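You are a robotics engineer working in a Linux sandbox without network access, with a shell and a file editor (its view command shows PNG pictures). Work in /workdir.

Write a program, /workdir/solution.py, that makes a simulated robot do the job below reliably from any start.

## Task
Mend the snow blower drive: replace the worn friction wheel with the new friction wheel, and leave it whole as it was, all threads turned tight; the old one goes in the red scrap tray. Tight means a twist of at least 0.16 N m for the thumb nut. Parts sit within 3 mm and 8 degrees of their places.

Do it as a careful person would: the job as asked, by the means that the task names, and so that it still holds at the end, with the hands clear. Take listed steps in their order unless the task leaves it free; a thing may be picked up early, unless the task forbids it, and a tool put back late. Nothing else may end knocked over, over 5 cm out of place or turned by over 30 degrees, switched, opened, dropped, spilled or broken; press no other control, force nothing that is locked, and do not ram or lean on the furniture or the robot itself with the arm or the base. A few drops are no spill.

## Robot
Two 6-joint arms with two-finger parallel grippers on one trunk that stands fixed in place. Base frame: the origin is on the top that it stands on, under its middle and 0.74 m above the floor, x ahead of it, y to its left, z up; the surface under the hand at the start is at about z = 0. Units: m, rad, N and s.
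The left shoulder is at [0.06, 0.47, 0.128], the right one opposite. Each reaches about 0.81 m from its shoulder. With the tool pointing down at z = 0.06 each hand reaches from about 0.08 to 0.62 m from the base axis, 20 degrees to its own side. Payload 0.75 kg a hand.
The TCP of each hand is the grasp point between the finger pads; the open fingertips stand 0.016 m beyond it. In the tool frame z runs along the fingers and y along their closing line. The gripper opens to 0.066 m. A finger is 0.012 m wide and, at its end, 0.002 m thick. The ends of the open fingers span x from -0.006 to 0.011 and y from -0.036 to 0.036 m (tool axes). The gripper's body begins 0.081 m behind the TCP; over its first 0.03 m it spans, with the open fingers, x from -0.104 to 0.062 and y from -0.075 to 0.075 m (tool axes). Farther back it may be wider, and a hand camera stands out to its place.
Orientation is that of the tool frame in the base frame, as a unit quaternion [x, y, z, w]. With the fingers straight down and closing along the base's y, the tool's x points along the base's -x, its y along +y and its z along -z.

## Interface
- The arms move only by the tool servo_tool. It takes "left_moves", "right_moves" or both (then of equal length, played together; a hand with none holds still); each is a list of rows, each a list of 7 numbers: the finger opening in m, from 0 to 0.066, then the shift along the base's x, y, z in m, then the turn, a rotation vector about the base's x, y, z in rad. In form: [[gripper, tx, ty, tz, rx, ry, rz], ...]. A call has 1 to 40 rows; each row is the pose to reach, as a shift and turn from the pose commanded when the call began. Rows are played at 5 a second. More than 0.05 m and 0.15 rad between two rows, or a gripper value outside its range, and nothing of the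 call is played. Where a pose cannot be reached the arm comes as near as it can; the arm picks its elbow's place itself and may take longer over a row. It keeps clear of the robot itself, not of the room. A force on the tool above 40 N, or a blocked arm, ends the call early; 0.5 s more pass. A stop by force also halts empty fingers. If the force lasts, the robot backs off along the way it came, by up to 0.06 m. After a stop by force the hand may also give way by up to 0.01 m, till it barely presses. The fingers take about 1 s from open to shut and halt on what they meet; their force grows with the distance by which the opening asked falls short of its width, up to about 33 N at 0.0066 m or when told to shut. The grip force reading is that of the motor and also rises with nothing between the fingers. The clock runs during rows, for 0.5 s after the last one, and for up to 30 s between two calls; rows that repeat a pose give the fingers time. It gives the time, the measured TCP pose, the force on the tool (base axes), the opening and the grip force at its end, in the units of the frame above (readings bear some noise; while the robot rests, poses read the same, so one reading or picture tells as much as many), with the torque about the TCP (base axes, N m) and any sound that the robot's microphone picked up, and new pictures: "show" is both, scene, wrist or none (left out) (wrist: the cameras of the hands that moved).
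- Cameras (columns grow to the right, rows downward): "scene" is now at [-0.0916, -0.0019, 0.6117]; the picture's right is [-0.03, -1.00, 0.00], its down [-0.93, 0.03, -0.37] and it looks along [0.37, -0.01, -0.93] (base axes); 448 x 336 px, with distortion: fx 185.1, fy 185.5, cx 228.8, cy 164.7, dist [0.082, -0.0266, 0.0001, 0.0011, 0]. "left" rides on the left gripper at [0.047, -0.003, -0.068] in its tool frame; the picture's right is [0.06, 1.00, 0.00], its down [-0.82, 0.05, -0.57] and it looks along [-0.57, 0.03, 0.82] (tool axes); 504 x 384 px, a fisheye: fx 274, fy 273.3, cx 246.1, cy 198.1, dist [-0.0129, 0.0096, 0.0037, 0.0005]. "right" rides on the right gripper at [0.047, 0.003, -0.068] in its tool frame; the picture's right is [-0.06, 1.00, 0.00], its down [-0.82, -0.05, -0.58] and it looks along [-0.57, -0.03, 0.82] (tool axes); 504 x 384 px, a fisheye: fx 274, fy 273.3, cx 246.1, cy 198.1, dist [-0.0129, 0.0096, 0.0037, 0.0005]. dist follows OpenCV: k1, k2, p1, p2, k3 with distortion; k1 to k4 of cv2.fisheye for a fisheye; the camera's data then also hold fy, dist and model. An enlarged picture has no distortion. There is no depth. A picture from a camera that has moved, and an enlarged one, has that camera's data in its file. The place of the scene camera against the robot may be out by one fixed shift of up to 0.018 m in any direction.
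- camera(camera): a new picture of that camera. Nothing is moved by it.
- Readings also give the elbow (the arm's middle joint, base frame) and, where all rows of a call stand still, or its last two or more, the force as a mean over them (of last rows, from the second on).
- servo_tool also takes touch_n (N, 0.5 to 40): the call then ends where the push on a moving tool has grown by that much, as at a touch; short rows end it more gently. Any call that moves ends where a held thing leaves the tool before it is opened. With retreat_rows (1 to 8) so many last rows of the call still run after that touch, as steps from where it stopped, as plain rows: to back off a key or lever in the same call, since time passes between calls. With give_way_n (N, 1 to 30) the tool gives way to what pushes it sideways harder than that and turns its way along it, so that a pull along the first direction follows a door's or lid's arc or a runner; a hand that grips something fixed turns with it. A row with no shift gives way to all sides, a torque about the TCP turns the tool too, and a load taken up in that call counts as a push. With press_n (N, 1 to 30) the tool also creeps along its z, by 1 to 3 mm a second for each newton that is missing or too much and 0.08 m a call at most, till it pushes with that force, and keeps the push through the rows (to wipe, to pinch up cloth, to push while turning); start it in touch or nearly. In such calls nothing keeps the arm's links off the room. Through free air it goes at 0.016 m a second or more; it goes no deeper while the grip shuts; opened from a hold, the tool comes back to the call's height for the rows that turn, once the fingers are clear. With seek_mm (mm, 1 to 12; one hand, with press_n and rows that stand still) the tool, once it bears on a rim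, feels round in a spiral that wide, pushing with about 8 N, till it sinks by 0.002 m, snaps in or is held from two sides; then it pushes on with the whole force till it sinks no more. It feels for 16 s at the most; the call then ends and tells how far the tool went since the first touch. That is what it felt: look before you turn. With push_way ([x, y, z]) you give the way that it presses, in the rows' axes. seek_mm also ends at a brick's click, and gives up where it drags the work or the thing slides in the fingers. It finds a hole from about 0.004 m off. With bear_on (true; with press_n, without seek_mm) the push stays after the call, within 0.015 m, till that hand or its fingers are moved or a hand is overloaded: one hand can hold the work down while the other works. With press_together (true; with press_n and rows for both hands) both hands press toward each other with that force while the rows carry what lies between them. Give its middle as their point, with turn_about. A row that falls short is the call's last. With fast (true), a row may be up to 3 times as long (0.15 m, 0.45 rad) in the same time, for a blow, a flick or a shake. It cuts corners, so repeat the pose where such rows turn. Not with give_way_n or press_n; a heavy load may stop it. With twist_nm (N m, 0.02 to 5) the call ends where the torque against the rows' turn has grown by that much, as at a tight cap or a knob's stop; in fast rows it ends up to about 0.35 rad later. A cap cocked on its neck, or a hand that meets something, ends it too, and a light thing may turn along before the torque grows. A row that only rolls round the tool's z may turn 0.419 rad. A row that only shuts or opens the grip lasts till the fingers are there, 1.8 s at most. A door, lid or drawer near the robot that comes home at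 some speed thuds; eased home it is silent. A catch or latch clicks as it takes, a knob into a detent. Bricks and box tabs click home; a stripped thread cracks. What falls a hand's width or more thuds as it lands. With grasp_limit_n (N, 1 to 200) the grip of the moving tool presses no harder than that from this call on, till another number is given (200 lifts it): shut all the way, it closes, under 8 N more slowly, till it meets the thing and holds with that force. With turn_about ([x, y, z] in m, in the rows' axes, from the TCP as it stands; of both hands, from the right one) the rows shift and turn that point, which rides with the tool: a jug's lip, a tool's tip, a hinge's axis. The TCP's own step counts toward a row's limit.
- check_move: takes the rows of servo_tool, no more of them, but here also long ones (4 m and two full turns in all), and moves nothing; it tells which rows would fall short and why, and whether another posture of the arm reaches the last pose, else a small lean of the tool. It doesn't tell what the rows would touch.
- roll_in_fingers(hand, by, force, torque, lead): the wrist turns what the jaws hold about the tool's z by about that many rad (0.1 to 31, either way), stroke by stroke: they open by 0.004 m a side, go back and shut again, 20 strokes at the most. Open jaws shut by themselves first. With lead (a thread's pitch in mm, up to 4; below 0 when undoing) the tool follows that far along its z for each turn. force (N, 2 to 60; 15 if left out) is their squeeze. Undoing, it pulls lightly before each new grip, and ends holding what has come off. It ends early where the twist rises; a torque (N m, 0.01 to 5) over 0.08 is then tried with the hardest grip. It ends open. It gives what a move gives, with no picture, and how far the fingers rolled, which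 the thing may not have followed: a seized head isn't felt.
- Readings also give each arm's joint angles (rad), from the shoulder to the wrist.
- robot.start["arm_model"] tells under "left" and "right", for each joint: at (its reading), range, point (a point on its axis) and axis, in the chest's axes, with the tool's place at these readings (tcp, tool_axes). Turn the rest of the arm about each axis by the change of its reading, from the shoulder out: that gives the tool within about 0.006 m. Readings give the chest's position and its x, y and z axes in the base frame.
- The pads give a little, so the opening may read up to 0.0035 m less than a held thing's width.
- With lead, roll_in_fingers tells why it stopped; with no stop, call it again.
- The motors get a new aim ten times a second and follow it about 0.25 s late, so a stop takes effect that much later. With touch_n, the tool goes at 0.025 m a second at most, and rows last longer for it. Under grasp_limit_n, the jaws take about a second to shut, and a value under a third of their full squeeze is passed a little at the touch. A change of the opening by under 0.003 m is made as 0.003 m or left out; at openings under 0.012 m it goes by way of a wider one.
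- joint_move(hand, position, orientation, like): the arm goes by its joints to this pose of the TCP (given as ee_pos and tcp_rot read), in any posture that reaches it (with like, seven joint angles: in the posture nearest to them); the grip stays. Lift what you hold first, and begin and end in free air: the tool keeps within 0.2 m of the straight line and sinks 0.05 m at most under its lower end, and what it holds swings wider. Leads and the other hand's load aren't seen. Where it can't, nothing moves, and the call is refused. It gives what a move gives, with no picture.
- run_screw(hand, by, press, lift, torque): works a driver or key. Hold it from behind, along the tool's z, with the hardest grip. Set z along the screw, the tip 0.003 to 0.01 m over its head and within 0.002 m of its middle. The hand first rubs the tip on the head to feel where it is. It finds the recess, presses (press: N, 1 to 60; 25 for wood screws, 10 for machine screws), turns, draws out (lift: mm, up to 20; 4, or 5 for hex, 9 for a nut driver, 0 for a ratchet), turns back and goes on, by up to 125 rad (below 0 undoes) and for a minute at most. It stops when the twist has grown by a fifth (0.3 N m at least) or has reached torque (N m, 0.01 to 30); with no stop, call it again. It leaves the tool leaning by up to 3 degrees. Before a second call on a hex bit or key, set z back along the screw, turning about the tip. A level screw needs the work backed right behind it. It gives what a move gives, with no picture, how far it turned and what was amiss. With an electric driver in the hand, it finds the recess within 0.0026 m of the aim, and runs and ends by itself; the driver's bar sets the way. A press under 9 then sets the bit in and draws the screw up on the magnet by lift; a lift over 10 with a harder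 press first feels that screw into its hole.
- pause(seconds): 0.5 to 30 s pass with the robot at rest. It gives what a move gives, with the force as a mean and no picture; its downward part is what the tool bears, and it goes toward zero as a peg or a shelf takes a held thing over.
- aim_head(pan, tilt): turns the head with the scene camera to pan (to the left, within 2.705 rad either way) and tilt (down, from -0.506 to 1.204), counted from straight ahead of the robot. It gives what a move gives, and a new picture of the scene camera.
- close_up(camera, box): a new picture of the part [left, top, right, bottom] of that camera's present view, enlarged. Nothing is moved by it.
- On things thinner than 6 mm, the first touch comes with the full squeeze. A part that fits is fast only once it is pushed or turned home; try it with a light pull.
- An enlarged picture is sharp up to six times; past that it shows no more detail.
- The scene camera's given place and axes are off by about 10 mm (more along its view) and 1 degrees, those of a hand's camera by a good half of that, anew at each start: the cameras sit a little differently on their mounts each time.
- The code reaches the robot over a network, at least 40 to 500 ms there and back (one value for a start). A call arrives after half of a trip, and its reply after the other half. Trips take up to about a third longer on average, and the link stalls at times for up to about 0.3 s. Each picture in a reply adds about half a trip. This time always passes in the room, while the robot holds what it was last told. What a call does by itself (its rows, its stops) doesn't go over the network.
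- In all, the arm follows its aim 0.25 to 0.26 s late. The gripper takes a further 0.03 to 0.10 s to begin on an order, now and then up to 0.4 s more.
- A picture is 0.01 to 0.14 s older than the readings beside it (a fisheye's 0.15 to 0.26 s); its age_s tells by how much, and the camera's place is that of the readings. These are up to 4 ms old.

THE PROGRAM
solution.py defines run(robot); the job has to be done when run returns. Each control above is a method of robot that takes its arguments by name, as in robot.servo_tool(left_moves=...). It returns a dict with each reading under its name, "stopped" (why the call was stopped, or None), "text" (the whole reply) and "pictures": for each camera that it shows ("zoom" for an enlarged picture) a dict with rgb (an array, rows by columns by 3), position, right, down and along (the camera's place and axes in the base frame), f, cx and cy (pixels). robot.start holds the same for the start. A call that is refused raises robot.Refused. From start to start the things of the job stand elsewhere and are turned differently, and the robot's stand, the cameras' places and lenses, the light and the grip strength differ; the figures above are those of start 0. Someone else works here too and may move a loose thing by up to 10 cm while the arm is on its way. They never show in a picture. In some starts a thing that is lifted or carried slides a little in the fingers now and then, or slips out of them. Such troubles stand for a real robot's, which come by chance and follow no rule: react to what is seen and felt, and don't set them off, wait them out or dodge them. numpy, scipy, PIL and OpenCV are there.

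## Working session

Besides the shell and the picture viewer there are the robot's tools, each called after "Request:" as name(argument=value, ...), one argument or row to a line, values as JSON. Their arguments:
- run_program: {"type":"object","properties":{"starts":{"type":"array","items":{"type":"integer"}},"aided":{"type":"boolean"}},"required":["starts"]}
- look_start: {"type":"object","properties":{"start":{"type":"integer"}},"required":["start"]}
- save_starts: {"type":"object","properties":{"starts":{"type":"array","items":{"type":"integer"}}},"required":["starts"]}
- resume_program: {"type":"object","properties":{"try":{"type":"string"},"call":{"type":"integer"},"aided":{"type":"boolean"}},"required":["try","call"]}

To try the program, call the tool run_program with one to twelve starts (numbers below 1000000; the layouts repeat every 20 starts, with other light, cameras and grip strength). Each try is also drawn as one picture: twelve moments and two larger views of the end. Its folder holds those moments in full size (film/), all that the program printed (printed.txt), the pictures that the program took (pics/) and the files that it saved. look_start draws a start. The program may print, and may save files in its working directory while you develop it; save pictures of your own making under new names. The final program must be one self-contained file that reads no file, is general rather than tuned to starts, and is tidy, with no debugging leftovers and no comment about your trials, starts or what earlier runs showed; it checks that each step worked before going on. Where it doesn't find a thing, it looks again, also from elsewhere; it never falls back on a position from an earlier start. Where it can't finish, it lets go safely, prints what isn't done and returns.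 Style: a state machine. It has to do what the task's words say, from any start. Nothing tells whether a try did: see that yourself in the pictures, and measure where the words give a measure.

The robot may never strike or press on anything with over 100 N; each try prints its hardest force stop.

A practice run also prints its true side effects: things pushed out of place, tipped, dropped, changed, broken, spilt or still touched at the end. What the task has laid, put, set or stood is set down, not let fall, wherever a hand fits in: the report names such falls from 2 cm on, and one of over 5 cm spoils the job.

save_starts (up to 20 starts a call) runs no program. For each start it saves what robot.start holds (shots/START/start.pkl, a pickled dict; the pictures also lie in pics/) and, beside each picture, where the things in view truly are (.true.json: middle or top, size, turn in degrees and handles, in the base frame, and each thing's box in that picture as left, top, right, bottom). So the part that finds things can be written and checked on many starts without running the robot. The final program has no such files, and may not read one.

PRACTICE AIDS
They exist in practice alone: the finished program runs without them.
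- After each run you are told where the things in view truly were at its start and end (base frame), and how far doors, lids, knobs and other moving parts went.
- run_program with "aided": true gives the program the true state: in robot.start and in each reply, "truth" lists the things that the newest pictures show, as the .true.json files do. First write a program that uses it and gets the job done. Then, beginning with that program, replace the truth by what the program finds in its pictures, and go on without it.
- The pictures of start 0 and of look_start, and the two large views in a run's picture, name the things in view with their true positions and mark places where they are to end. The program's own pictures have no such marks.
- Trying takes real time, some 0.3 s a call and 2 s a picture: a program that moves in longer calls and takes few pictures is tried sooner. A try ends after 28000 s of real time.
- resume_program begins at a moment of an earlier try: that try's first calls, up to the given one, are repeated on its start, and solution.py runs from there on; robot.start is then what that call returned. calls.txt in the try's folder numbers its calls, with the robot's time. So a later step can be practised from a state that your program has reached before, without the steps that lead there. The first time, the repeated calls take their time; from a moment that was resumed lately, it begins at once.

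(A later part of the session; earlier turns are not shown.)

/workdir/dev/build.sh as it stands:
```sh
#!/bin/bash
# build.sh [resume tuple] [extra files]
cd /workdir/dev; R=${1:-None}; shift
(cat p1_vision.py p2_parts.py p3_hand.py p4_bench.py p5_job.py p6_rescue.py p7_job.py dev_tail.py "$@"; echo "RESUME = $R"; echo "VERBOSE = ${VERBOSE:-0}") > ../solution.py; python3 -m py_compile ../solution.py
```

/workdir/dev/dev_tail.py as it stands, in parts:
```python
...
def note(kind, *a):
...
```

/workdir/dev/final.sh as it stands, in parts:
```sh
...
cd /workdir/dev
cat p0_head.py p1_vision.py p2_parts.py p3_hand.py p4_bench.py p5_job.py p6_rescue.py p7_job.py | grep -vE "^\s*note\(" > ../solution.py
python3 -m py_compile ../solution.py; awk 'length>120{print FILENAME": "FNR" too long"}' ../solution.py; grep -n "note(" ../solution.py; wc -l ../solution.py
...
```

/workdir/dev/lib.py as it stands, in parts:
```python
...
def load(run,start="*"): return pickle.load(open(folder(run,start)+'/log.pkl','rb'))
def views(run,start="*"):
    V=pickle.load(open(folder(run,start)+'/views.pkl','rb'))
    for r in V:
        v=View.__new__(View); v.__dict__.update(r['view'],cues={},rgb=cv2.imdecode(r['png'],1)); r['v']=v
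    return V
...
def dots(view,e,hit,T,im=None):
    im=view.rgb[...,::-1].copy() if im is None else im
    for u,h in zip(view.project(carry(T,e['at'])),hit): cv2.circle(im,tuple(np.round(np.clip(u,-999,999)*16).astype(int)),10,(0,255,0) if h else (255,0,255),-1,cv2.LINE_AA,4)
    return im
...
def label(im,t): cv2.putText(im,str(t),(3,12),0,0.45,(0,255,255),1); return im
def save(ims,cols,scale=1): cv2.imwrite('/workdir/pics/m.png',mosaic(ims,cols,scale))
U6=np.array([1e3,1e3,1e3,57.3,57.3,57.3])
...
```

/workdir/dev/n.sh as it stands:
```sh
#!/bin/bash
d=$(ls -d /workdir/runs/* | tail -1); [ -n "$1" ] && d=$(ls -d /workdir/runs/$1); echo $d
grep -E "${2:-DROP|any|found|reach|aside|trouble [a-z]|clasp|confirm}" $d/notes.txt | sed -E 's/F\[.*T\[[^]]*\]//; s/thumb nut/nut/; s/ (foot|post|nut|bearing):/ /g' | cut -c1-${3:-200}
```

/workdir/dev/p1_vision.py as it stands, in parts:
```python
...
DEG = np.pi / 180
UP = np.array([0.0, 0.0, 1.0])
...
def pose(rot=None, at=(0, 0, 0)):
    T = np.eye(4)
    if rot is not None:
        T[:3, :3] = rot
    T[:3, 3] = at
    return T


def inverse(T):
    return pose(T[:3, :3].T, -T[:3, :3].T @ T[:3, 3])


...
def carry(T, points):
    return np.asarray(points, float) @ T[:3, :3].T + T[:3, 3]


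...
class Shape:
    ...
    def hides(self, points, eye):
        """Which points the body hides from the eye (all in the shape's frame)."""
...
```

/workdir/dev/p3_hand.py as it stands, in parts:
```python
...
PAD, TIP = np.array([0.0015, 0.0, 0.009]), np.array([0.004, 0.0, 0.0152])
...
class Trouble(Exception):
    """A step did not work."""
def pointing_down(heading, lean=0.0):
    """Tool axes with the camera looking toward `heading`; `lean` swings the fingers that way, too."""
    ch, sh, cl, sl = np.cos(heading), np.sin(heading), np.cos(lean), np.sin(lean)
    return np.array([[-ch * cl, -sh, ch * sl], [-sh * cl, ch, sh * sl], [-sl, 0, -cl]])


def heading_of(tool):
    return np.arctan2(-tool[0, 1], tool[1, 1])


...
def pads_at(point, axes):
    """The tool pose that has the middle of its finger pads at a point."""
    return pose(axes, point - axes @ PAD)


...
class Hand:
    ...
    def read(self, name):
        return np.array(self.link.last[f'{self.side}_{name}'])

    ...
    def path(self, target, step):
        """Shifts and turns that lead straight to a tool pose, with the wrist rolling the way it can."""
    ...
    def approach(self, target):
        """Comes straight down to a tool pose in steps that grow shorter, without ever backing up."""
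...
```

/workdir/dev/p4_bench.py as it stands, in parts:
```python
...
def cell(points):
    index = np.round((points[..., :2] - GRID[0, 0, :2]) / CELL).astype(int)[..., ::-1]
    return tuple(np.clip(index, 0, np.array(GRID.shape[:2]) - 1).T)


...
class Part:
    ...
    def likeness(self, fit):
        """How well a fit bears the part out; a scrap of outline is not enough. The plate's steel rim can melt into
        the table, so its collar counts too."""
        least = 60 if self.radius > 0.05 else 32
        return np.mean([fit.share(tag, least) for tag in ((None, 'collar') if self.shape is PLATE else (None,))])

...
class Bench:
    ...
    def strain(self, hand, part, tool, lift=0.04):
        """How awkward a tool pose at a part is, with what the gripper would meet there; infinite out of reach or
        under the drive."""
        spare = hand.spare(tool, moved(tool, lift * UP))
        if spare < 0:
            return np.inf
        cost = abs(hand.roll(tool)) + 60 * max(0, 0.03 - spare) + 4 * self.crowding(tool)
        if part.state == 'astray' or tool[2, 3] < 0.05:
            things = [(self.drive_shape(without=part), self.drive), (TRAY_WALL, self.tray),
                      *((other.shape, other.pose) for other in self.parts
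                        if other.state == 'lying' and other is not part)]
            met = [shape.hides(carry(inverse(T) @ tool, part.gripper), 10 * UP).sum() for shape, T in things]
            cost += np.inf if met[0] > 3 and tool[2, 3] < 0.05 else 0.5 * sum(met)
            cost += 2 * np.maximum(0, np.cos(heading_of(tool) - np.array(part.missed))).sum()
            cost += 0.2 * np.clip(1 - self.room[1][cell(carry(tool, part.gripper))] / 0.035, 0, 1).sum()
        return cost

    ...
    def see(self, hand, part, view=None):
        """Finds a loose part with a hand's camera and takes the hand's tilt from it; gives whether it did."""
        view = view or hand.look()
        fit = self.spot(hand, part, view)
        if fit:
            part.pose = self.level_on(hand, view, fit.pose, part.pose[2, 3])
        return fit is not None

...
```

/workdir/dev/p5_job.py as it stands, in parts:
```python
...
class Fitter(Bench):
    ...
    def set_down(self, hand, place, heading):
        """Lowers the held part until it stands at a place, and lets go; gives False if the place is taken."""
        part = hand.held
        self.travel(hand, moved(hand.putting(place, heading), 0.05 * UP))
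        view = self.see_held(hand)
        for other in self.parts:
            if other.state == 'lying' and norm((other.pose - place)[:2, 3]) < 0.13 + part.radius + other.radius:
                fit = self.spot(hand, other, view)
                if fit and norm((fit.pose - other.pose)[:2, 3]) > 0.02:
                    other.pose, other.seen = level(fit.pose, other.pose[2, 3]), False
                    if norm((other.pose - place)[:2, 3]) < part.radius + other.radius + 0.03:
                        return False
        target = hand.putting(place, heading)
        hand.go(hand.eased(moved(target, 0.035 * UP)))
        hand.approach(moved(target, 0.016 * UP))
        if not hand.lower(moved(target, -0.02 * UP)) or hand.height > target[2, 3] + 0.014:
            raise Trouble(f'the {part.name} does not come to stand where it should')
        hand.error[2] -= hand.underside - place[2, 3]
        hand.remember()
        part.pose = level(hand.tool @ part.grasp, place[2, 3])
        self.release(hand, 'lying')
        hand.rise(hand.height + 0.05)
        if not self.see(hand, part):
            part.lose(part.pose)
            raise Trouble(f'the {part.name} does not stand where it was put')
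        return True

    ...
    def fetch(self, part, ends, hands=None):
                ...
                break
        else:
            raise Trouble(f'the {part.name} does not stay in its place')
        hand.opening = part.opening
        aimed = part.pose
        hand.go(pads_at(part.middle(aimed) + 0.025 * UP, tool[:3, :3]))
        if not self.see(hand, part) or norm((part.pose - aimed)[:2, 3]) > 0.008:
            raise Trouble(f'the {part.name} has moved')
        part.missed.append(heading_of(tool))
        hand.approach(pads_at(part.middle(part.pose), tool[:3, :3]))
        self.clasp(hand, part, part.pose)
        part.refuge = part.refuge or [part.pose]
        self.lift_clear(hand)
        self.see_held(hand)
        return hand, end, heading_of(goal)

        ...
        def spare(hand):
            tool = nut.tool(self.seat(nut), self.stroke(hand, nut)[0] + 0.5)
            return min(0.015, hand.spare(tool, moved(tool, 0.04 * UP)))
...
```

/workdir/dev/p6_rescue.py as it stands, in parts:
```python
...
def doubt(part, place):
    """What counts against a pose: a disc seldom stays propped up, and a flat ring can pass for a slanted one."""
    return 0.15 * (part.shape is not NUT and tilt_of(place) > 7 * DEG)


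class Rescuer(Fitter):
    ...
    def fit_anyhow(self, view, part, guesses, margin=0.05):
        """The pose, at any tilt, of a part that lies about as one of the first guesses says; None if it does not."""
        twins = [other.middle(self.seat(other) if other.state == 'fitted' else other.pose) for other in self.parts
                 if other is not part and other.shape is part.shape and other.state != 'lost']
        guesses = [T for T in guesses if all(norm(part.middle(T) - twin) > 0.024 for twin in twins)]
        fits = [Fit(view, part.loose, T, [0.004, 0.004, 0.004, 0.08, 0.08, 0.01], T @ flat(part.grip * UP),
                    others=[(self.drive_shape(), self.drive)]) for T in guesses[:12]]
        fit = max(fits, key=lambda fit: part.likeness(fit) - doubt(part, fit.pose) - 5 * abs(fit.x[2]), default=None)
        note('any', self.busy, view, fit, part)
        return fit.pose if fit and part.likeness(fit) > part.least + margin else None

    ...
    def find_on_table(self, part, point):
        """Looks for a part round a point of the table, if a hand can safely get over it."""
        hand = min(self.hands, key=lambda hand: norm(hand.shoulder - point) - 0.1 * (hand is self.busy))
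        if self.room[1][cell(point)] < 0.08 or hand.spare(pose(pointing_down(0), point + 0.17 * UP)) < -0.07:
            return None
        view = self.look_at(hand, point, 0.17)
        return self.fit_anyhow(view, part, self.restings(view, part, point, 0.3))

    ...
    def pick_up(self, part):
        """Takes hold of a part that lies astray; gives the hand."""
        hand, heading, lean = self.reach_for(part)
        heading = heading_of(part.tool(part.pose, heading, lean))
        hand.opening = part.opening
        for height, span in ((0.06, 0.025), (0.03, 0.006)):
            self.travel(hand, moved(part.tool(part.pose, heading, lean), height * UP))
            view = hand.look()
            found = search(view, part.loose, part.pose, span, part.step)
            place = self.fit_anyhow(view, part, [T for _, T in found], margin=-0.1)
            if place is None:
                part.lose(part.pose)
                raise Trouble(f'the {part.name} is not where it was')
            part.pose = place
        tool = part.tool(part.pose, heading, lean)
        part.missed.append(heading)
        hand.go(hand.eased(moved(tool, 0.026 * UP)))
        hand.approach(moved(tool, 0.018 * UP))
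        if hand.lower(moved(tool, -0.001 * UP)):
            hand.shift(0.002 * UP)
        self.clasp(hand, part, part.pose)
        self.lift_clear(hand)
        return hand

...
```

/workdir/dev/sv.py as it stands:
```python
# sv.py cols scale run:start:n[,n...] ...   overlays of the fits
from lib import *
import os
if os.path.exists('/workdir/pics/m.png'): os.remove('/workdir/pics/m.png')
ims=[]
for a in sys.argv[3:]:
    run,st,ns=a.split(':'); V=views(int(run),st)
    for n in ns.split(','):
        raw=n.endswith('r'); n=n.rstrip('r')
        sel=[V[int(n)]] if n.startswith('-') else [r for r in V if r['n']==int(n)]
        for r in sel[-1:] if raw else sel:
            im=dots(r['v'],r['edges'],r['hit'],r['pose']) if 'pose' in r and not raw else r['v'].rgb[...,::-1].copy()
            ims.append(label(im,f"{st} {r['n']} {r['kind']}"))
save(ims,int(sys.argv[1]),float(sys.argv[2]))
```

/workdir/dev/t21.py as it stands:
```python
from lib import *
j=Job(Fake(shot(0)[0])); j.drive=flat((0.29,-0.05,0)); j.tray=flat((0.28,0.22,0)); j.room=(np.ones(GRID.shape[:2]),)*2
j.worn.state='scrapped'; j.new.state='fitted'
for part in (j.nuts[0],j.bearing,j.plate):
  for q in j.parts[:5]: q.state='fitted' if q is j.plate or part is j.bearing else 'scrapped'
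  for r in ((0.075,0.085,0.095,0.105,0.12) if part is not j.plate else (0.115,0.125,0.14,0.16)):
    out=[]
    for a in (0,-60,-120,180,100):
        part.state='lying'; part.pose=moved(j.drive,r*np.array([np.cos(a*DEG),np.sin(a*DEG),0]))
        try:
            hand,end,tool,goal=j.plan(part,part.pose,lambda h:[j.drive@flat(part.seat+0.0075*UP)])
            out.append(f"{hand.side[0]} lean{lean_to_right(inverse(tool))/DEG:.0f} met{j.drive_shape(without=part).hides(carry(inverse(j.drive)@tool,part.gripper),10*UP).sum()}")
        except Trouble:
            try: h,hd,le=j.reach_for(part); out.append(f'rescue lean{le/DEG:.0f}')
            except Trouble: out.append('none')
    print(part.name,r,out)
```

```bash
cd /workdir/dev && python3 - <<'E'
s=open('p6_rescue.py').read()
a=s.index("        fit = max(fits, key=lambda fit: part.likeness(fit) - doubt"); b=s.index("        note('any'")
s=s[:a]+"""        most = max((fit.hit.sum() for fit in fits), default=0) + 1
        fit = max(fits, key=lambda fit: part.likeness(fit) + 0.5 * fit.hit.sum() / most - doubt(part, fit.pose),
                  default=None)
"""+s[b:]
open('p6_rescue.py','w').write(s)
E
cat x8.py seed.py; grep -n "def share" -A8 p1_vision.py; for d in /workdir/runs/02[89]* /workdir/runs/03[0-7]*; do echo $(basename $d) $(head -c 150 $d/printed.txt | tr '\n' ' '); done | head -20
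```

```text
class Stop(Exception): pass
def _rescue(job, part):
    job.failures.clear(); job.retrievals.clear(); step = job.step = State.SCREW_NUTS
    def stop(): raise Stop
    setattr(job, step.name.lower(), stop)
    try: _go_on(job)
    except Stop: pass
    job.step = step
def experiment(job):
    rng = np.random.default_rng(SEED)
    if any(p.state in ('lost', 'astray') for p in job.parts): _rescue(job, None)
    for k, (pi, mode) in enumerate(PLAN):
        part = job.parts[pi]
        if part.state == 'scrapped': continue
        try:
            if part.state == 'fitted' and part in job.nuts: hand = job.unscrew(part); seat = job.drive @ flat(part.seat); heading = heading_of(hand.tool)
            else: hand, seat, heading = job.take(part, lambda hand: [job.drive @ flat(part.seat + THREAD * UP * (part in job.nuts))])
            off = rng.normal(0, 0.002, 3) * (1, 1, 0)
            if mode == 'seat': place, h = moved(seat, off), (rng.uniform(0.085, 0.135) if part in job.nuts else rng.uniform(0.125, 0.14) if part.radius < 0.05 else rng.uniform(0.09, 0.135))
            elif mode == 'table': place, h = (job.free_spot(hand, part) or part.refuge)[0], rng.uniform(0.04, 0.135)
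            elif mode == 'way':
                s = rng.uniform(0.15, 0.6); place, h = moved(seat, ((job.free_spot(hand, part) or part.refuge)[0] - seat)[:3, 3] * s), CLEAR
            if part.holes and mode == 'seat': place = place @ flat((0, 0, 0), 0.3)
            job.travel(hand, job.hover(hand, place, heading, CLEAR)); hand.go(job.hover(hand, place, heading, h))
            hand.held = None; part.lose(hand.tool @ part.grasp); hand.link.heard = ''
            hand.grip(min(OPEN, part.width + 0.02), 6); hand.link.call('pause', seconds=2)
            note('DROP', k, part.name, mode, _r(place[:2, 3], 3), round(h, 3), hand.link.heard)
        except Trouble as t:
            note('trouble', job)
        n0 = DEV['r'].n; _rescue(job, part)
        print(k, part.name, mode, round(h, 3), '->', part.state, 'retrievals', sum(job.retrievals.values()), 'fails', sum(job.failures.values()), 'calls', DEV['r'].n - n0)
        if part.state not in ('lying', 'fitted'): part.state = 'scrapped'
    DEV['seq'].clear()
SEED=6; PLAN=[(6,'seat'),(6,'table'),(4,'table'),(6,'way'),(4,'way')]
323:    def share(self, tag=None, least=12):
324-        """The share of the main edges, or of those with a tag, that were found where they belong."""
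325-        k = self.edges['rank'] == 0 if tag is None else self.edges['tag'] == tag
326-        return self.hit[k].sum() / max(k.sum(), least)
327-
328-
329-def best_fit(fits):
330-    """The first good one of some fits, else the best."""
331-    tried = []
028_start4 514:RECOVER wall 16 Traceback (most recent call last): File "<frozen runpy>", line 203, in _run_module_as_main File "<frozen runpy>", line 88, in
029_start4 513:RECOVER 514:SEARCH wall 16 Traceback (most recent call last): File "<frozen runpy>", line 203, in _run_module_as_main File "<frozen runpy>", l
030_start4 0 thumb nut table 0.13 -> lying retrievals 2 fails 0 calls 78 1 thumb nut seat 0.105 -> lying retrievals 2 fails 0 calls 74 2 thumb nut seat 0.112 ->
031_start4 0 thumb nut way 0.135 -> lost retrievals 0 fails 0 calls 0 wall 18
032_start4 While trying to pick up a fallen part: the fingers did not close on the thumb nut. 879 clasp:1214 < pick_up:1633 < retrieve:1828 < run:1710 F[-1.6
033_start4 While trying to find a lost part: the thumb nut is not to be found. 942 locate:1591 < search:1823 < run:1713 F[-2.4,-1.5,-1.2] T[0.0,-0.05,-0.05]
034_start4 While trying to find a lost part: the bearing is not to be found. 1019 locate:1603 < search:1836 < run:1726 F[-1.6,-2.8,-0.8] T[0.02,-0.01,-0.01]
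035_start4 0 bearing seat 0.126 -> fitted retrievals 0 fails 0 calls 5 1 thumb nut table 0.057 -> lying retrievals 0 fails 0 calls 5 While trying to find a lost
036_start17 0 new wheel seat 0.103 -> fitted retrievals 0 fails 0 calls 5 1 new wheel seat 0.092 -> fitted retrievals 0 fails 0 calls 5 421:RECOVER 423:SEARCH 425
037_start17 0 new wheel seat 0.107 -> fitted retrievals 0 fails 0 calls 5 450 eased While trying to get the hand clear: the left hand cannot reach [ 0.22 -0.2
```

```bash
cd /workdir/dev && echo "SEED=11; PLAN=[(1,'table'),(2,'way'),(0,'table'),(3,'table'),(0,'way'),(1,'way'),(2,'table'),(0,'table'),(3,'way'),(1,'table')]" > seed.py && ./build.sh "(51,77,494)" x8.py seed.py
```

```text
(no output)
```

Request:
resume_program(
  try="051_start77",
  call=494,
  aided=true,
)

```text
start 77: the program ran to its end; ended at 2082 s after 586 calls; force stops 3, the hardest at 58 N; side effects: fw nut0 on the floor; fw nut1 on the floor; picture: runs/054_start77/film.png
truly, at the start (base frame, m): new friction wheel middle [0.209, -0.265, 0.012], turned 104.0 degrees; clamp plate middle [0.19, -0.05, 0.061], turned -90.0 degrees; thumb nut middle [0.24, -0.05, 0.073], turned -90.0 degrees; thumb nut middle [0.165, -0.007, 0.073], turned -90.0 degrees; thumb nut middle [0.165, -0.093, 0.073], turned -90.0 degrees; ball bearing middle [0.19, -0.05, 0.111], turned -90.0 degrees; worn friction wheel middle [0.19, -0.05, 0.062], turned -90.0 degrees; scrap top [0.18, 0.22, 0.004], turned -90.0 degrees; leaflet middle [0.391, 0.236, 0.133], turned -91.0 degrees; red scrap tray middle [0.18, 0.22, 0.013], turned -90.0 degrees
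truly, at the end (base frame, m): new friction wheel middle [0.19, -0.051, 0.062], turned 29.0 degrees; clamp plate middle [0.19, -0.05, 0.061], turned -91.0 degrees; thumb nut middle [0.407, 0.739, -0.728], turned 3.0 degrees; thumb nut middle [0.303, -0.209, 0.017], turned -144.0 degrees; ball bearing middle [0.279, -0.074, 0.006], turned -110.0 degrees; worn friction wheel middle [0.178, 0.219, 0.016], turned -120.0 degrees; scrap top [0.18, 0.22, 0.004], turned -90.0 degrees; leaflet middle [0.391, 0.236, 0.133], turned -91.0 degrees; red scrap tray middle [0.18, 0.22, 0.013], turned -90.0 degrees
0 thumb nut table 0.043 -> lying retrievals 2 fails 0 calls 64
1 thumb nut way 0.135 -> lying retrievals 2 fails 0 calls 72
2 bearing table 0.089 -> lying retrievals 0 fails 0 calls 5
While trying to pick up a fallen part: the thumb nut is not where it was.
    744 pick_up
While trying to pick up a fallen part: the thumb nut is not where it was.
    754 pick_up
While trying to pick up a fallen part: the thumb nut is not where it was.
    765 pick_up
3 thumb nut table 0.115 -> lying retrievals 4 fails 3 calls 70
4 bearing way 0.135 -> lying retrievals 0 fails 0 calls 5
While trying to pick up a fallen part: the thumb nut is not where it was.
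    862 pick_up
While trying to find a lost part: the thumb nut is not to be found.
    886 locate
While trying to find a lost part: the thumb nut is not to be found.
    910 locate
While trying to find a lost part: the thumb nut is not to be found.
    934 locate
Not done: screw the thumb nuts on tight; put the bearing on; push the bearing home; check the whole.
5 thumb nut way 0.135 -> lost retrievals 1 fails 4 calls 91
While trying to find a lost part: the left hand was stopped on its way: stopped in row 6 (left hand): the force on the tool passed its limit at 40 N (the readings are from after the stop); the commanded pose is now the measured one.
    964 go<travel<look_at<find_on_table<locate
While trying to find a lost part: the left hand was stopped on its way: stopped in row 6 (left hand): the force on the tool passed its limit at 40 N (the readings are from after the stop); the commanded pose is now the measured one.
    970 go<travel<look_at<find_on_table<locate
While trying to find a lost part: the left hand was stopped on its way: stopped in row 6 (left hand): the force on the tool passed its limit at 58 N (the readings are from after the stop); the commanded pose is now the measured one.
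    976 go<travel<look_at<find_on_table<locate
Not done: screw the thumb nuts on tight; put the bearing on; push the bearing home; check the whole.
6 thumb nut table 0.116 -> lost retrievals 0 fails 3 calls 24
    990 fetch
7 bearing table 0.116 -> lying retrievals 0 fails 0 calls 1
8 thumb nut way 0.135 -> lying retrievals 2 fails 0 calls 66
wall 384
```

```bash
cd /workdir/dev && ./n.sh 054_start77 "^(7[2-9]|8[0-9]|9[0-9])[0-9] (DROP|any r|any l|found|reach|aside|trouble [a-z\[])" 215 | head -70
```

```text
/workdir/runs/054_start77
732 DROP 3 nut table [0.325,-0.165] 0.115 thud
736 any r 0.97 1.00 1.00 0.91 x[2.3,-0.5,0.1,0.5,-0.6,-0.0] n72 mid[437.2,-360.4,11.7] tilt76 dir119 [([0.425, -0.368, 0.012], -147.0, 77)]
736 found nut astray [437.2,-360.4,11.7] tilt 76 raised 0.0 [([0.425, -0.368, 0.012], -147.0, 77)]
737 reach nut right hd -60 lean 45 cost 4.9
744 any r 0.43 0.67 0.32 0.50 x[-1.8,-1.0,5.7,0.3,1.9,-0.0] n63 mid[440.3,-358.9,14.9] tilt78 dir119 [([0.425, -0.368, 0.012], -147.0, 77)]
744 trouble the nut is not where it was
744 trouble [('new frict', [0.19, -0.051, 0.062], 0), ('clamp pla', [0.19, -0.05, 0.061], 0), ('nut', [0.248, -0.207, 0.017], 0), ('thumb nut', [0.24, 0.522, 0.017], 0), ('thumb nut', [0.425, -0.368, 0.012], 77), ('
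749 any r 1.00 0.92 1.00 1.00 x[0.5,-0.7,0.6,0.9,-0.1,-0.0] n69 mid[425.5,-368.5,13.6] tilt76 dir119 [([0.425, -0.368, 0.012], -147.0, 77)]
749 found nut astray [425.5,-368.5,13.6] tilt 76 raised 0.0 [([0.425, -0.368, 0.012], -147.0, 77)]
750 reach nut right hd -60 lean 45 cost 5.0
754 any r 0.40 0.67 0.29 0.43 x[-0.2,-0.4,2.8,3.7,0.1,-0.0] n62 mid[442.7,-358.5,14.5] tilt76 dir115 [([0.425, -0.368, 0.012], -147.0, 77)]
754 trouble the nut is not where it was
754 trouble [('new frict', [0.19, -0.051, 0.062], 0), ('clamp pla', [0.19, -0.05, 0.061], 0), ('nut', [0.248, -0.207, 0.017], 0), ('thumb nut', [0.24, 0.522, 0.017], 0), ('thumb nut', [0.425, -0.368, 0.012], 77), ('
760 any r 1.00 1.00 1.00 1.00 x[0.6,-0.8,0.6,0.8,-0.2,-0.0] n70 mid[424.9,-368.9,13.5] tilt76 dir119 [([0.425, -0.368, 0.012], -147.0, 77)]
760 found nut astray [424.9,-368.9,13.5] tilt 76 raised 0.0 [([0.425, -0.368, 0.012], -147.0, 77)]
761 reach nut right hd -60 lean 45 cost 5.0
765 any r 0.41 0.67 0.32 0.43 x[-0.7,0.0,3.7,-0.2,0.3,0.0] n63 mid[441.4,-358.5,15.0] tilt77 dir119 [([0.425, -0.368, 0.012], -147.0, 77)]
765 trouble the nut is not where it was
765 trouble [('new frict', [0.19, -0.051, 0.062], 0), ('clamp pla', [0.19, -0.05, 0.061], 0), ('nut', [0.248, -0.207, 0.017], 0), ('thumb nut', [0.24, 0.522, 0.017], 0), ('thumb nut', [0.425, -0.368, 0.012], 77), ('
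771 any r 1.00 1.00 1.00 1.00 x[1.4,-1.2,0.3,0.7,-0.1,0.0] n71 mid[425.5,-368.6,12.6] tilt76 dir119 [([0.425, -0.368, 0.012], -147.0, 77)]
771 found nut astray [425.5,-368.6,12.6] tilt 76 raised 0.0 [([0.425, -0.368, 0.012], -147.0, 77)]
772 reach nut right hd -60 lean 45 cost 5.0
776 any r 0.96 0.67 1.00 1.00 x[-8.9,4.8,10.2,-1.9,0.2,0.0] n55 mid[433.1,-348.7,23.7] tilt77 dir121 [([0.425, -0.368, 0.012], -147.0, 77)]
778 any r 0.96 0.95 1.00 x[-0.1,-0.2,-1.8,0.0,-2.8,-0.0] n52 mid[433.5,-348.0,23.4] tilt74 dir121 [([0.425, -0.368, 0.012], -147.0, 77)]
785 aside nut [325.0,-165.0,26.0] hd 60 lean -29 cost 0.2
801 any r 0.93 0.00 1.00 1.00 x[0.7,0.3,-1.1,0.3,-2.0,0.0] n56 mid[322.2,-161.2,24.9] tilt2 dir-172 [([0.31, -0.163, 0.017], -12.0, 0)]
801 found nut lying [322.2,-161.2,24.9] tilt 2 raised 0.0 [([0.31, -0.163, 0.017], -12.0, 0)]
820 DROP 4 bearing way [0.27,-0.071] 0.135 
824 any r 0.26 0.17 x[1.2,0.5,1.9,4.2,-1.5,0.0] n50 mid[202.5,-47.5,133.9] tilt4 dir-110 [([0.279, -0.074, 0.006], -110.0, 180)]
824 any r 0.96 0.98 x[-1.2,2.1,-0.1,0.4,0.6,-0.0] n26 mid[289.3,-70.5,6.9] tilt1 dir-34 [([0.279, -0.074, 0.006], -110.0, 180)]
824 found bearing lying [289.3,-70.5,6.9] tilt 1 raised 0.0 [([0.279, -0.074, 0.006], -110.0, 180)]
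847 DROP 5 nut way [0.245,-0.109] 0.135 
851 any r 0.10 0.17 0.00 0.21 x[-1.6,1.1,-1.4,-0.2,1.7,0.0] n69 mid[246.5,-41.7,88.4] tilt24 dir121 [([0.31, -0.163, 0.017], -12.0, 0)]
855 any r 0.42 0.58 0.38 0.39 x[0.7,0.3,0.4,2.0,0.0,0.0] n59 mid[352.8,163.9,13.3] tilt76 dir-102 [([0.24, 0.522, 0.017], 171.0, 0)]
858 any r 0.84 1.00 1.00 0.68 x[-0.1,-0.5,0.7,1.0,4.5,0.0] n82 mid[340.0,-145.7,14.1] tilt81 dir39 [([0.31, -0.163, 0.017], -12.0, 0)]
858 found nut astray [340.0,-145.7,14.1] tilt 81 raised 0.0 [([0.31, -0.163, 0.017], -12.0, 0)]
859 reach nut right hd 40 lean -30 cost 8.0
862 any r 0.03 0.08 0.00 0.03 x[-0.1,-1.6,0.3,-0.9,0.0,0.0] n58 mid[351.4,-169.1,14.3] tilt81 dir40 [([0.31, -0.163, 0.017], -12.0, 0)]
862 trouble the nut is not where it was
862 trouble [('new frict', [0.19, -0.051, 0.062], 0), ('clamp pla', [0.19, -0.05, 0.061], 0), ('nut', [0.247, -0.731, -0.723], 180), ('thumb nut', [0.24, 0.522, 0.017], 0), ('thumb nut', [0.31, -0.163, 0.017], 0), (
871 any r 0.33 0.42 0.33 0.30 x[-0.3,-1.0,1.5,-0.6,-0.2,0.0] n82 mid[349.2,171.4,14.5] tilt76 dir41 [([0.31, -0.163, 0.017], -12.0, 0)]
875 any r 0.54 0.00 1.00 0.35 x[1.7,-3.2,-2.5,-0.7,-0.5,-0.0] n82 mid[332.9,-155.9,8.5] tilt179 dir53 [([0.31, -0.163, 0.017], -12.0, 0)]
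882 any l 0.37 0.00 0.80 0.24 x[-0.6,-0.5,2.2,-1.3,-2.6,0.0] n54 mid[347.2,133.8,15.0] tilt74 dir-39 [([0.31, -0.163, 0.017], -12.0, 0)]
886 any r 0.50 0.42 0.00 0.54 x[-1.1,0.7,4.3,1.5,-0.3,0.0] n24 mid[296.7,-163.5,16.0] tilt76 dir138 [([0.31, -0.163, 0.017], -12.0, 0)]
886 trouble the nut is not to be found
886 trouble [('new frict', [0.19, -0.051, 0.062], 0), ('clamp pla', [0.19, -0.05, 0.061], 0), ('nut', [0.247, -0.731, -0.723], 180), ('thumb nut', [0.24, 0.522, 0.017], 0), ('thumb nut', [0.31, -0.163, 0.017], 0), (
894 any r 0.35 0.33 0.32 0.44 x[1.7,0.1,0.9,-2.1,2.4,-0.0] n66 mid[350.0,172.8,12.4] tilt79 dir-98 [([0.24, 0.522, 0.017], 171.0, 0)]
898 any r 0.54 0.00 1.00 0.35 x[1.8,-3.3,-2.6,-0.9,-0.4,0.0] n82 mid[332.8,-156.1,8.6] tilt179 dir64 [([0.31, -0.163, 0.017], -12.0, 0)]
905 any l 0.69 0.63 0.75 x[1.3,-0.2,0.8,1.3,-1.0,0.0] n35 mid[180.7,218.8,12.8] tilt75 dir-61 [([0.24, 0.522, 0.017], 171.0, 0)]
910 any r 0.30 0.03 0.55 x[-1.4,0.1,1.8,0.6,0.1,0.0] n63 mid[312.1,-187.5,4.2] tilt179 dir-103 [([0.31, -0.163, 0.017], -12.0, 0)]
910 trouble the nut is not to be found
910 trouble [('new frict', [0.19, -0.051, 0.062], 0), ('clamp pla', [0.19, -0.05, 0.061], 0), ('nut', [0.247, -0.731, -0.723], 180), ('thumb nut', [0.24, 0.522, 0.017], 0), ('thumb nut', [0.31, -0.163, 0.017], 0), (
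918 any r 0.35 0.33 0.32 0.44 x[1.6,0.2,0.8,-2.3,1.6,-0.0] n66 mid[350.4,173.3,12.6] tilt78 dir-98 [([0.24, 0.522, 0.017], 171.0, 0)]
922 any r 0.54 0.00 1.00 0.35 x[1.7,-3.2,-2.6,-1.1,-0.8,0.0] n82 mid[333.1,-155.9,8.6] tilt179 dir52 [([0.31, -0.163, 0.017], -12.0, 0)]
929 any l 0.65 0.58 0.57 x[-0.4,-0.3,0.1,-0.7,-0.6,-0.0] n23 mid[179.2,219.5,14.3] tilt76 dir-59 [([0.24, 0.522, 0.017], 171.0, 0)]
934 any r 0.64 0.58 0.58 x[0.3,-1.6,2.0,0.5,1.4,0.0] n28 mid[307.9,-165.2,4.0] tilt178 dir-161 [([0.31, -0.163, 0.017], -12.0, 0)]
934 trouble the nut is not to be found
934 trouble [('new frict', [0.19, -0.051, 0.062], 0), ('clamp pla', [0.19, -0.05, 0.061], 0), ('nut', [0.247, -0.731, -0.723], 180), ('thumb nut', [0.24, 0.522, 0.017], 0), ('thumb nut', [0.31, -0.163, 0.017], 0), (
957 DROP 6 nut table [0.26,0.525] 0.116 thud, thud
964 trouble the left hand was stopped on its way: stopped in row 6 (left hand): the force on the tool passed its limit at 40 N (the readings are from after the stop); the commanded pose is now the measured one
964 trouble [('new frict', [0.19, -0.051, 0.062], 0), ('clamp pla', [0.19, -0.05, 0.061], 0), ('nut', [0.247, -0.731, -0.723], 180), ('thumb nut', [0.407, 0.739, -0.728], 77), ('thumb nut', [0.31, -0.163, 0.017], 0)
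970 trouble the left hand was stopped on its way: stopped in row 6 (left hand): the force on the tool passed its limit at 40 N (the readings are from after the stop); the commanded pose is now the measured one
970 trouble [('new frict', [0.19, -0.051, 0.062], 0), ('clamp pla', [0.19, -0.05, 0.061], 0), ('nut', [0.247, -0.731, -0.723], 180), ('thumb nut', [0.407, 0.739, -0.728], 77), ('thumb nut', [0.31, -0.163, 0.017], 0)
976 trouble the left hand was stopped on its way: stopped in row 6 (left hand): the force on the tool passed its limit at 58 N (the readings are from after the stop); the commanded pose is now the measured one
976 trouble [('new frict', [0.19, -0.051, 0.062], 0), ('clamp pla', [0.19, -0.05, 0.061], 0), ('nut', [0.247, -0.731, -0.723], 180), ('thumb nut', [0.407, 0.739, -0.728], 77), ('thumb nut', [0.31, -0.163, 0.017], 0)
990 trouble the bearing has moved
990 trouble [('new frict', [0.19, -0.051, 0.062], 0), ('clamp pla', [0.19, -0.05, 0.061], 0), ('nut', [0.247, -0.731, -0.723], 180), ('thumb nut', [0.407, 0.739, -0.728], 77), ('thumb nut', [0.31, -0.163, 0.017], 0)
```

View /workdir/runs/054_start77/film.png

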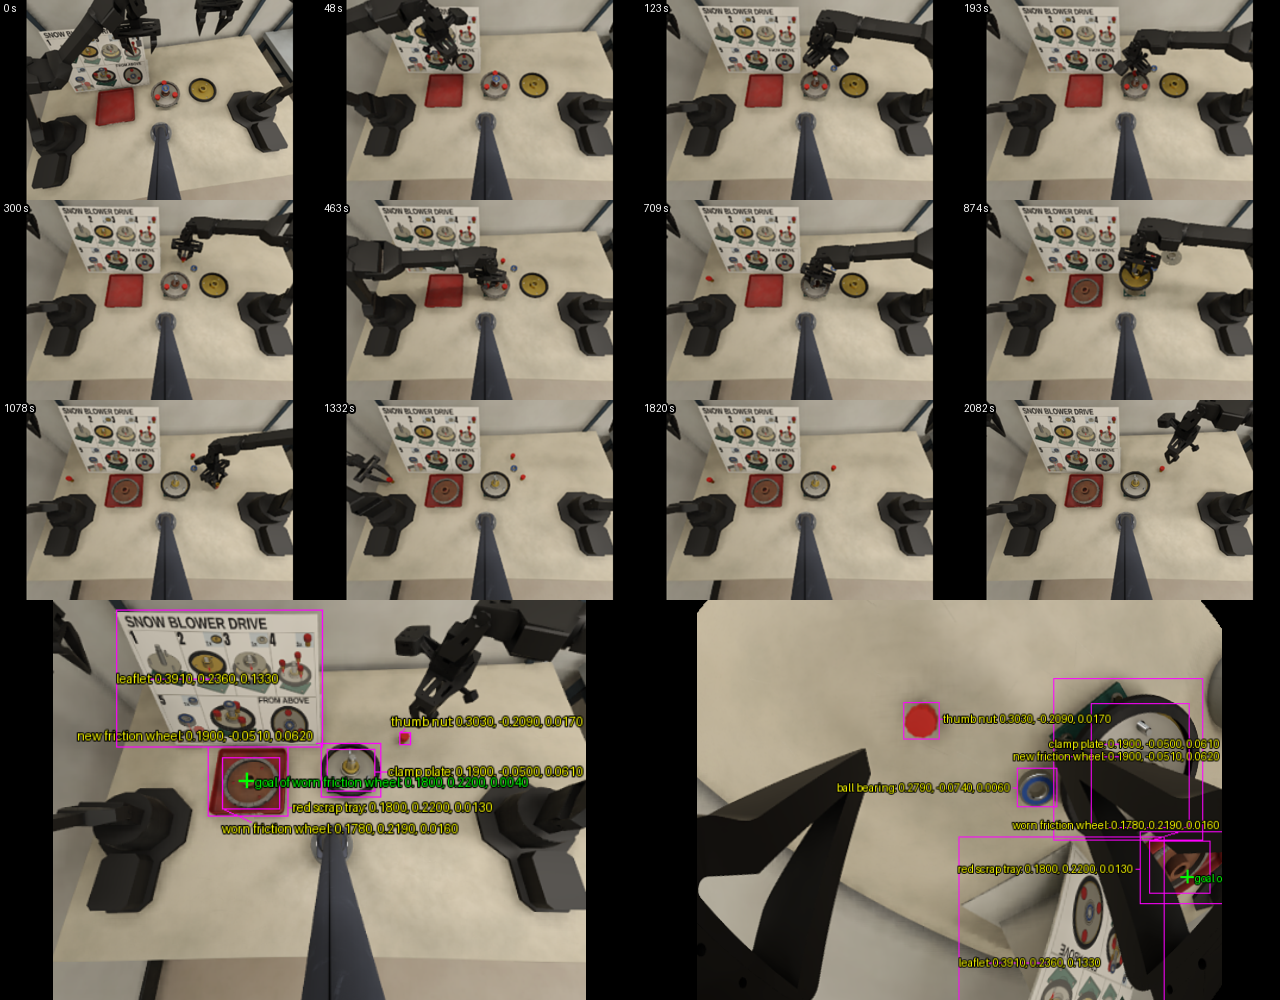

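```bash
cd /workdir/dev && ./n.sh 054_start77 "^(97[7-9]|98[0-9]|990) (plan|see|go)" 215; python3 - <<'E'
from lib import *
log=load(54,'77')
for n in range(957-494,966-494):
    name,k,o=log[n]
    if name=='servo_tool':
        s='left' if 'left_moves' in k else 'right'; R=np.array(k[s+'_moves']); T=pose(Rotation.from_quat(o[s+'_tcp_rot']).as_matrix())
        print(n+494,s,len(R),np.round(R[-1,1:]*U6),np.round(o[s+'_ee_pos'],3),'z',np.round(T[:3,2],2),'hd',round(heading_of(T)/DEG),np.round(o[s+'_joint angles'],2),o[s+'_wrist_force'],(o['stopped'] or '')[:20])
    else: print(n+494,name)
E
python3 sv.py 2 1 54:77:-99 >/dev/null; python3 - <<'E'
import sys; sys.path.insert(0,'/workdir/dev')
from lib import *
V=[r for r in views(54,'77') if 985<=r['n']<=990]
save([label(dots(r['v'],r['edges'],r['hit'],r['pose']) if 'pose' in r else r['v'].rgb[...,::-1].copy(),r['n']) for r in V[-2:]],2,1)
E
```

```text
/workdir/runs/054_start77
981 plan bearing right lean 0 cost 4.5 hd -20->50 end [0.201,-0.048,0.105]
986 see r 1.00 1.00 x[-2.0,-2.6,-0.8,0.0,0.0,-0.0] at[287.2,-73.0,-0.8] yaw0.0 [([0.279, -0.074, 0.006], -110.0, 180)]
990 see r 1.00 1.00 x[-0.4,-0.0,-0.9,0.0,0.0,-0.0] at[286.8,-73.1,-0.9] yaw0.0 [([0.279, -0.074, 0.006], -110.0, 180)]
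957 pause
958 left 2 [0. 0. 0. 0. 0. 0.] [0.251 0.519 0.151] z [-0.03 -0.06 -1.  ] hd -8 [-0.3  -0.48  0.    2.29  0.04  1.38 -0.44] [1.3, -1.2, 0.2] 
959 left 5 [ 3.  1. 12.  0. -1.  0.] [0.251 0.519 0.158] z [-0.04 -0.06 -1.  ] hd -8 [-0.3  -0.48  0.    2.26  0.05  1.41 -0.44] [0.5, 0.9, -1.3] 
960 left 5 [-24.  -4.  14.   1.   4.  26.] [0.228 0.516 0.173] z [-0.09 -0.06 -0.99] hd 18 [-0.3  -0.54  0.    2.26  0.03  1.52  0.01] [0.9, 1.0, -0.8] 
961 camera
962 left 7 [ 74. 117.  -3.   1.  -3.  19.] [0.301 0.628 0.17 ] z [-0.02 -0.07 -1.  ] hd 36 [-0.61 -0.17  0.    1.96  0.04  1.41  0.02] [-2.1, -2.3, -1.1] 
963 camera
964 left 8 [-10. 157.  -0.  -0.  -0.  21.] [0.3   0.701 0.172] z [-0.02 -0.08 -1.  ] hd 46 [-0.79 -0.02  0.    1.79  0.04  1.44  0.  ] [1.0, 0.4, 0.6] stopped in row 6 (le
965 left 2 [0. 0. 0. 0. 0. 0.] [0.3   0.701 0.171] z [-0.02 -0.08 -1.  ] hd 46 [-0.79 -0.02  0.    1.79  0.04  1.44  0.  ] [0.9, 1.1, 0.6] 
```

View /workdir/pics/m.png

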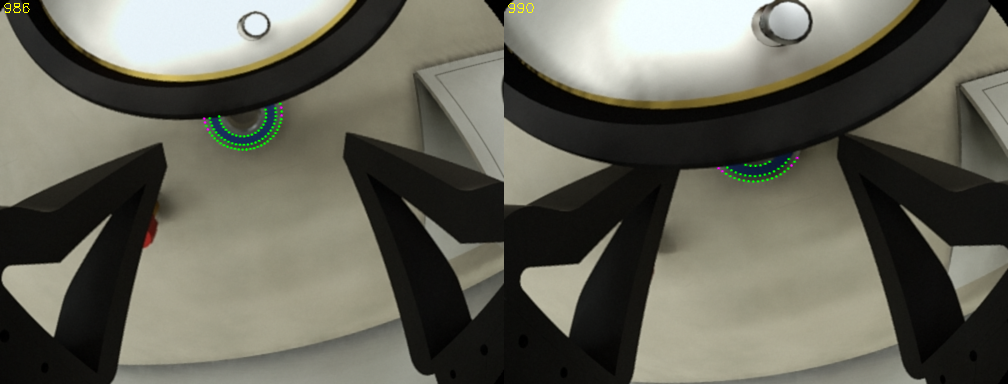

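```bash
cd /workdir/dev && grep -n "def hides" -A16 p1_vision.py && python3 - <<'E'
def sub(f,a,b):
    s=open(f).read(); assert s.count(a)==1,(f,a,s.count(a)); open(f,'w').write(s.replace(a,b))
sub('p5_job.py',"""        part.missed.append(heading_of(tool))
        hand.approach(pads_at(part""","""        hand.approach(pads_at(part""")
sub('p5_job.py',"""            if not self.see(hand, part):
                raise Trouble(f'the {part.name} is not where it was')
""","""            if not self.see(hand, part):
                part.missed.append(heading_of(tool))
                raise Trouble(f'the {part.name} is not where it was')
""")
sub('p5_job.py',"""        hand.opening = part.opening
        aimed = part.pose
""","""        part.missed.append(heading_of(tool))
        hand.opening, aimed = part.opening, part.pose
""")
sub('p6_rescue.py',"""        part.missed.append(heading)
""","")
sub('p6_rescue.py',"""        hand.opening = part.opening
        for height, span in ((0.06, 0.025), (0.03, 0.006)):""","""        hand.opening = part.opening
        part.missed.append(heading)
        for height, span in ((0.06, 0.04), (0.03, 0.008)):""")
sub('p6_rescue.py',"""        if self.room[1][cell(point)] < 0.08 or hand.spare(pose(pointing_down(0), point + 0.17 * UP)) < -0.07:
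""","""        if (self.room[1][cell(point)] < 0.08 or abs(point[1]) > abs(hand.shoulder[1]) + 0.15
                or hand.spare(pose(pointing_down(0), point + 0.17 * UP)) < -0.07):
""")
sub('p4_bench.py',"""            cost += 2 * np.maximum(""","""            pads, eye = carry(inverse(self.drive) @ tool, np.array([PAD, hand.mount[:3, 3]]))
            cost += 3 * things[0][0].hides(pads[None], eye + 0.025 * UP).sum()
            cost += 2 * np.maximum(""")
sub('p4_bench.py','''"""How awkward a tool pose at a part is, with what the gripper would meet there; infinite out of reach or
        under the drive."""''','''"""How awkward a tool pose at a part is, with what the gripper would meet there and what would block its
        camera's view; infinite out of reach or under the drive."""''')
E
python3 t21.py; echo "SEED=12; PLAN=[(0,'way'),(1,'way'),(0,'way'),(3,'table'),(0,'way'),(2,'seat'),(0,'seat'),(0,'table'),(3,'way'),(1,'seat')]" > seed.py && ./build.sh "(51,79,474)" x8.py seed.py
```

```text
214:    def hides(self, points, eye):
215-        """Which points the body hides from the eye (all in the shape's frame)."""
216-        hidden = np.zeros(len(points), bool)
217-        d = eye - points
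218-        rise = np.where(np.abs(d[:, 2]) < 1e-9, 1e-9, d[:, 2])
219-        skin = 0.2 * MM
220-        for x, y, bore, radius, foot, top in np.reshape(self.tubes, (-1, 6)) * MM:
221-            ends = (np.array([[foot + skin], [top - skin]]) - points[:, 2]) / rise
222-            t0, t1 = np.clip(np.sort(ends, axis=0), 0, 1)
223-            q = points[:, :2] - (x, y)
224-            nearest = np.clip(-(q * d[:, :2]).sum(1) / (norm(d[:, :2]) ** 2 + 1e-12), t0, t1)
225-            r0, r1, least = (norm(q + d[:, :2] * t[:, None]) for t in (t0, t1, nearest))
226-            hidden |= (t1 > t0) & (least < radius - skin) & (np.maximum(r0, r1) > (bore + skin) * (bore > 0))
227-        return hidden
228-
229-    def outline(self, eye):
230-        """The edges that can be seen from the eye (in the shape's frame)."""
thumb nut 0.075 ['none', 'none', 'none', 'none', 'none']
thumb nut 0.085 ['r lean6 met2', 'r lean6 met2', 'r lean6 met2', 'r lean6 met2', 'r lean6 met2']
thumb nut 0.095 ['r lean-0 met0', 'r lean-0 met1', 'r lean-0 met1', 'r lean-0 met1', 'r lean-0 met0']
thumb nut 0.105 ['r lean-0 met0', 'r lean-0 met0', 'r lean-0 met0', 'r lean-0 met0', 'r lean-0 met0']
thumb nut 0.12 ['r lean-0 met0', 'r lean-0 met0', 'r lean-0 met0', 'r lean-0 met0', 'r lean-0 met0']
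bearing 0.075 ['r lean21 met0', 'r lean21 met0', 'r lean21 met0', 'none', 'l lean21 met0']
bearing 0.085 ['r lean-6 met1', 'r lean-3 met3', 'r lean9 met2', 'r lean-3 met3', 'r lean-6 met1']
bearing 0.095 ['r lean-0 met2', 'r lean-0 met2', 'r lean-0 met2', 'r lean-0 met2', 'r lean-0 met2']
bearing 0.105 ['r lean-0 met0', 'r lean-0 met0', 'r lean-0 met2', 'r lean-0 met0', 'r lean-0 met1']
bearing 0.12 ['r lean-0 met0', 'r lean-0 met0', 'r lean-0 met0', 'r lean-0 met0', 'r lean-0 met0']
clamp plate 0.115 ['r lean-0 met0', 'r lean-0 met2', 'r lean-0 met0', 'r lean-0 met2', 'r lean-0 met0']
clamp plate 0.125 ['r lean-0 met0', 'r lean-0 met0', 'r lean-0 met2', 'r lean3 met0', 'r lean3 met0']
clamp plate 0.14 ['r lean-0 met0', 'r lean-0 met0', 'r lean-0 met0', 'r lean-6 met0', 'l lean6 met0']
clamp plate 0.16 ['r lean-0 met0', 'r lean-0 met0', 'r lean-0 met0', 'r lean-12 met0', 'l lean-6 met0']
```

Request:
resume_program(
  try="051_start79",
  call=474,
  aided=true,
)

```text
start 79: the program ran to its end; ended at 1742 s after 633 calls; force stops 2, the hardest at 46 N; side effects: none; picture: runs/055_start79/film.png
truly, at the start (base frame, m): new friction wheel middle [0.095, -0.174, 0.012], turned -64.0 degrees; clamp plate middle [0.24, -0.1, 0.061], turned -90.0 degrees; thumb nut middle [0.29, -0.1, 0.073], turned -90.0 degrees; thumb nut middle [0.215, -0.057, 0.073], turned -90.0 degrees; thumb nut middle [0.215, -0.143, 0.073], turned -90.0 degrees; ball bearing middle [0.24, -0.1, 0.111], turned -90.0 degrees; worn friction wheel middle [0.24, -0.1, 0.062], turned -90.0 degrees; scrap top [0.23, 0.17, 0.004], turned -90.0 degrees; leaflet middle [0.496, 0.141, 0.133], turned -90.0 degrees; red scrap tray middle [0.23, 0.17, 0.013], turned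 -90.0 degrees
truly, at the end (base frame, m): new friction wheel middle [0.24, -0.1, 0.062], turned 30.0 degrees; clamp plate middle [0.24, -0.101, 0.061], turned -90.0 degrees; thumb nut middle [0.42, -0.18, 0.017], turned 115.0 degrees; thumb nut middle [0.352, -0.218, 0.017], turned -65.0 degrees; thumb nut middle [0.346, -0.292, 0.017], turned 77.0 degrees; ball bearing middle [0.215, -0.268, 0.006], turned 133.0 degrees; worn friction wheel middle [0.229, 0.167, 0.016], turned -80.0 degrees; scrap top [0.23, 0.17, 0.004], turned -90.0 degrees; leaflet middle [0.496, 0.141, 0.133], turned -90.0 degrees; red scrap tray middle [0.23, 0.17, 0.013], turned -90.0 degrees
0 bearing way 0.135 -> lying retrievals 1 fails 0 calls 35
1 thumb nut way 0.135 -> lying retrievals 2 fails 0 calls 64
2 bearing way 0.135 -> lying retrievals 1 fails 0 calls 36
3 thumb nut table 0.083 -> lying retrievals 2 fails 0 calls 61
    764 fetch
4 bearing way 0.083 -> lying retrievals 0 fails 0 calls 1
5 thumb nut seat 0.094 -> lying retrievals 1 fails 0 calls 37
6 bearing seat 0.138 -> lying retrievals 1 fails 0 calls 28
7 bearing table 0.123 -> lying retrievals 0 fails 0 calls 5
8 thumb nut way 0.135 -> lying retrievals 2 fails 0 calls 69
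While trying to pick up a fallen part: the right hand was stopped on its way: stopped in row 3 (right hand): the force on the tool passed its limit at 46 N (the readings are from after the stop); the commanded pose is now the measured one.
    1031 go<pick_up
While trying to pick up a fallen part: the right hand was stopped on its way: stopped in row 2 (right hand): the force on the tool passed its limit at 46 N (the readings are from after the stop); the commanded pose is now the measured one.
    1045 go<pick_up
9 thumb nut seat 0.123 -> lying retrievals 4 fails 2 calls 94
wall 350
```

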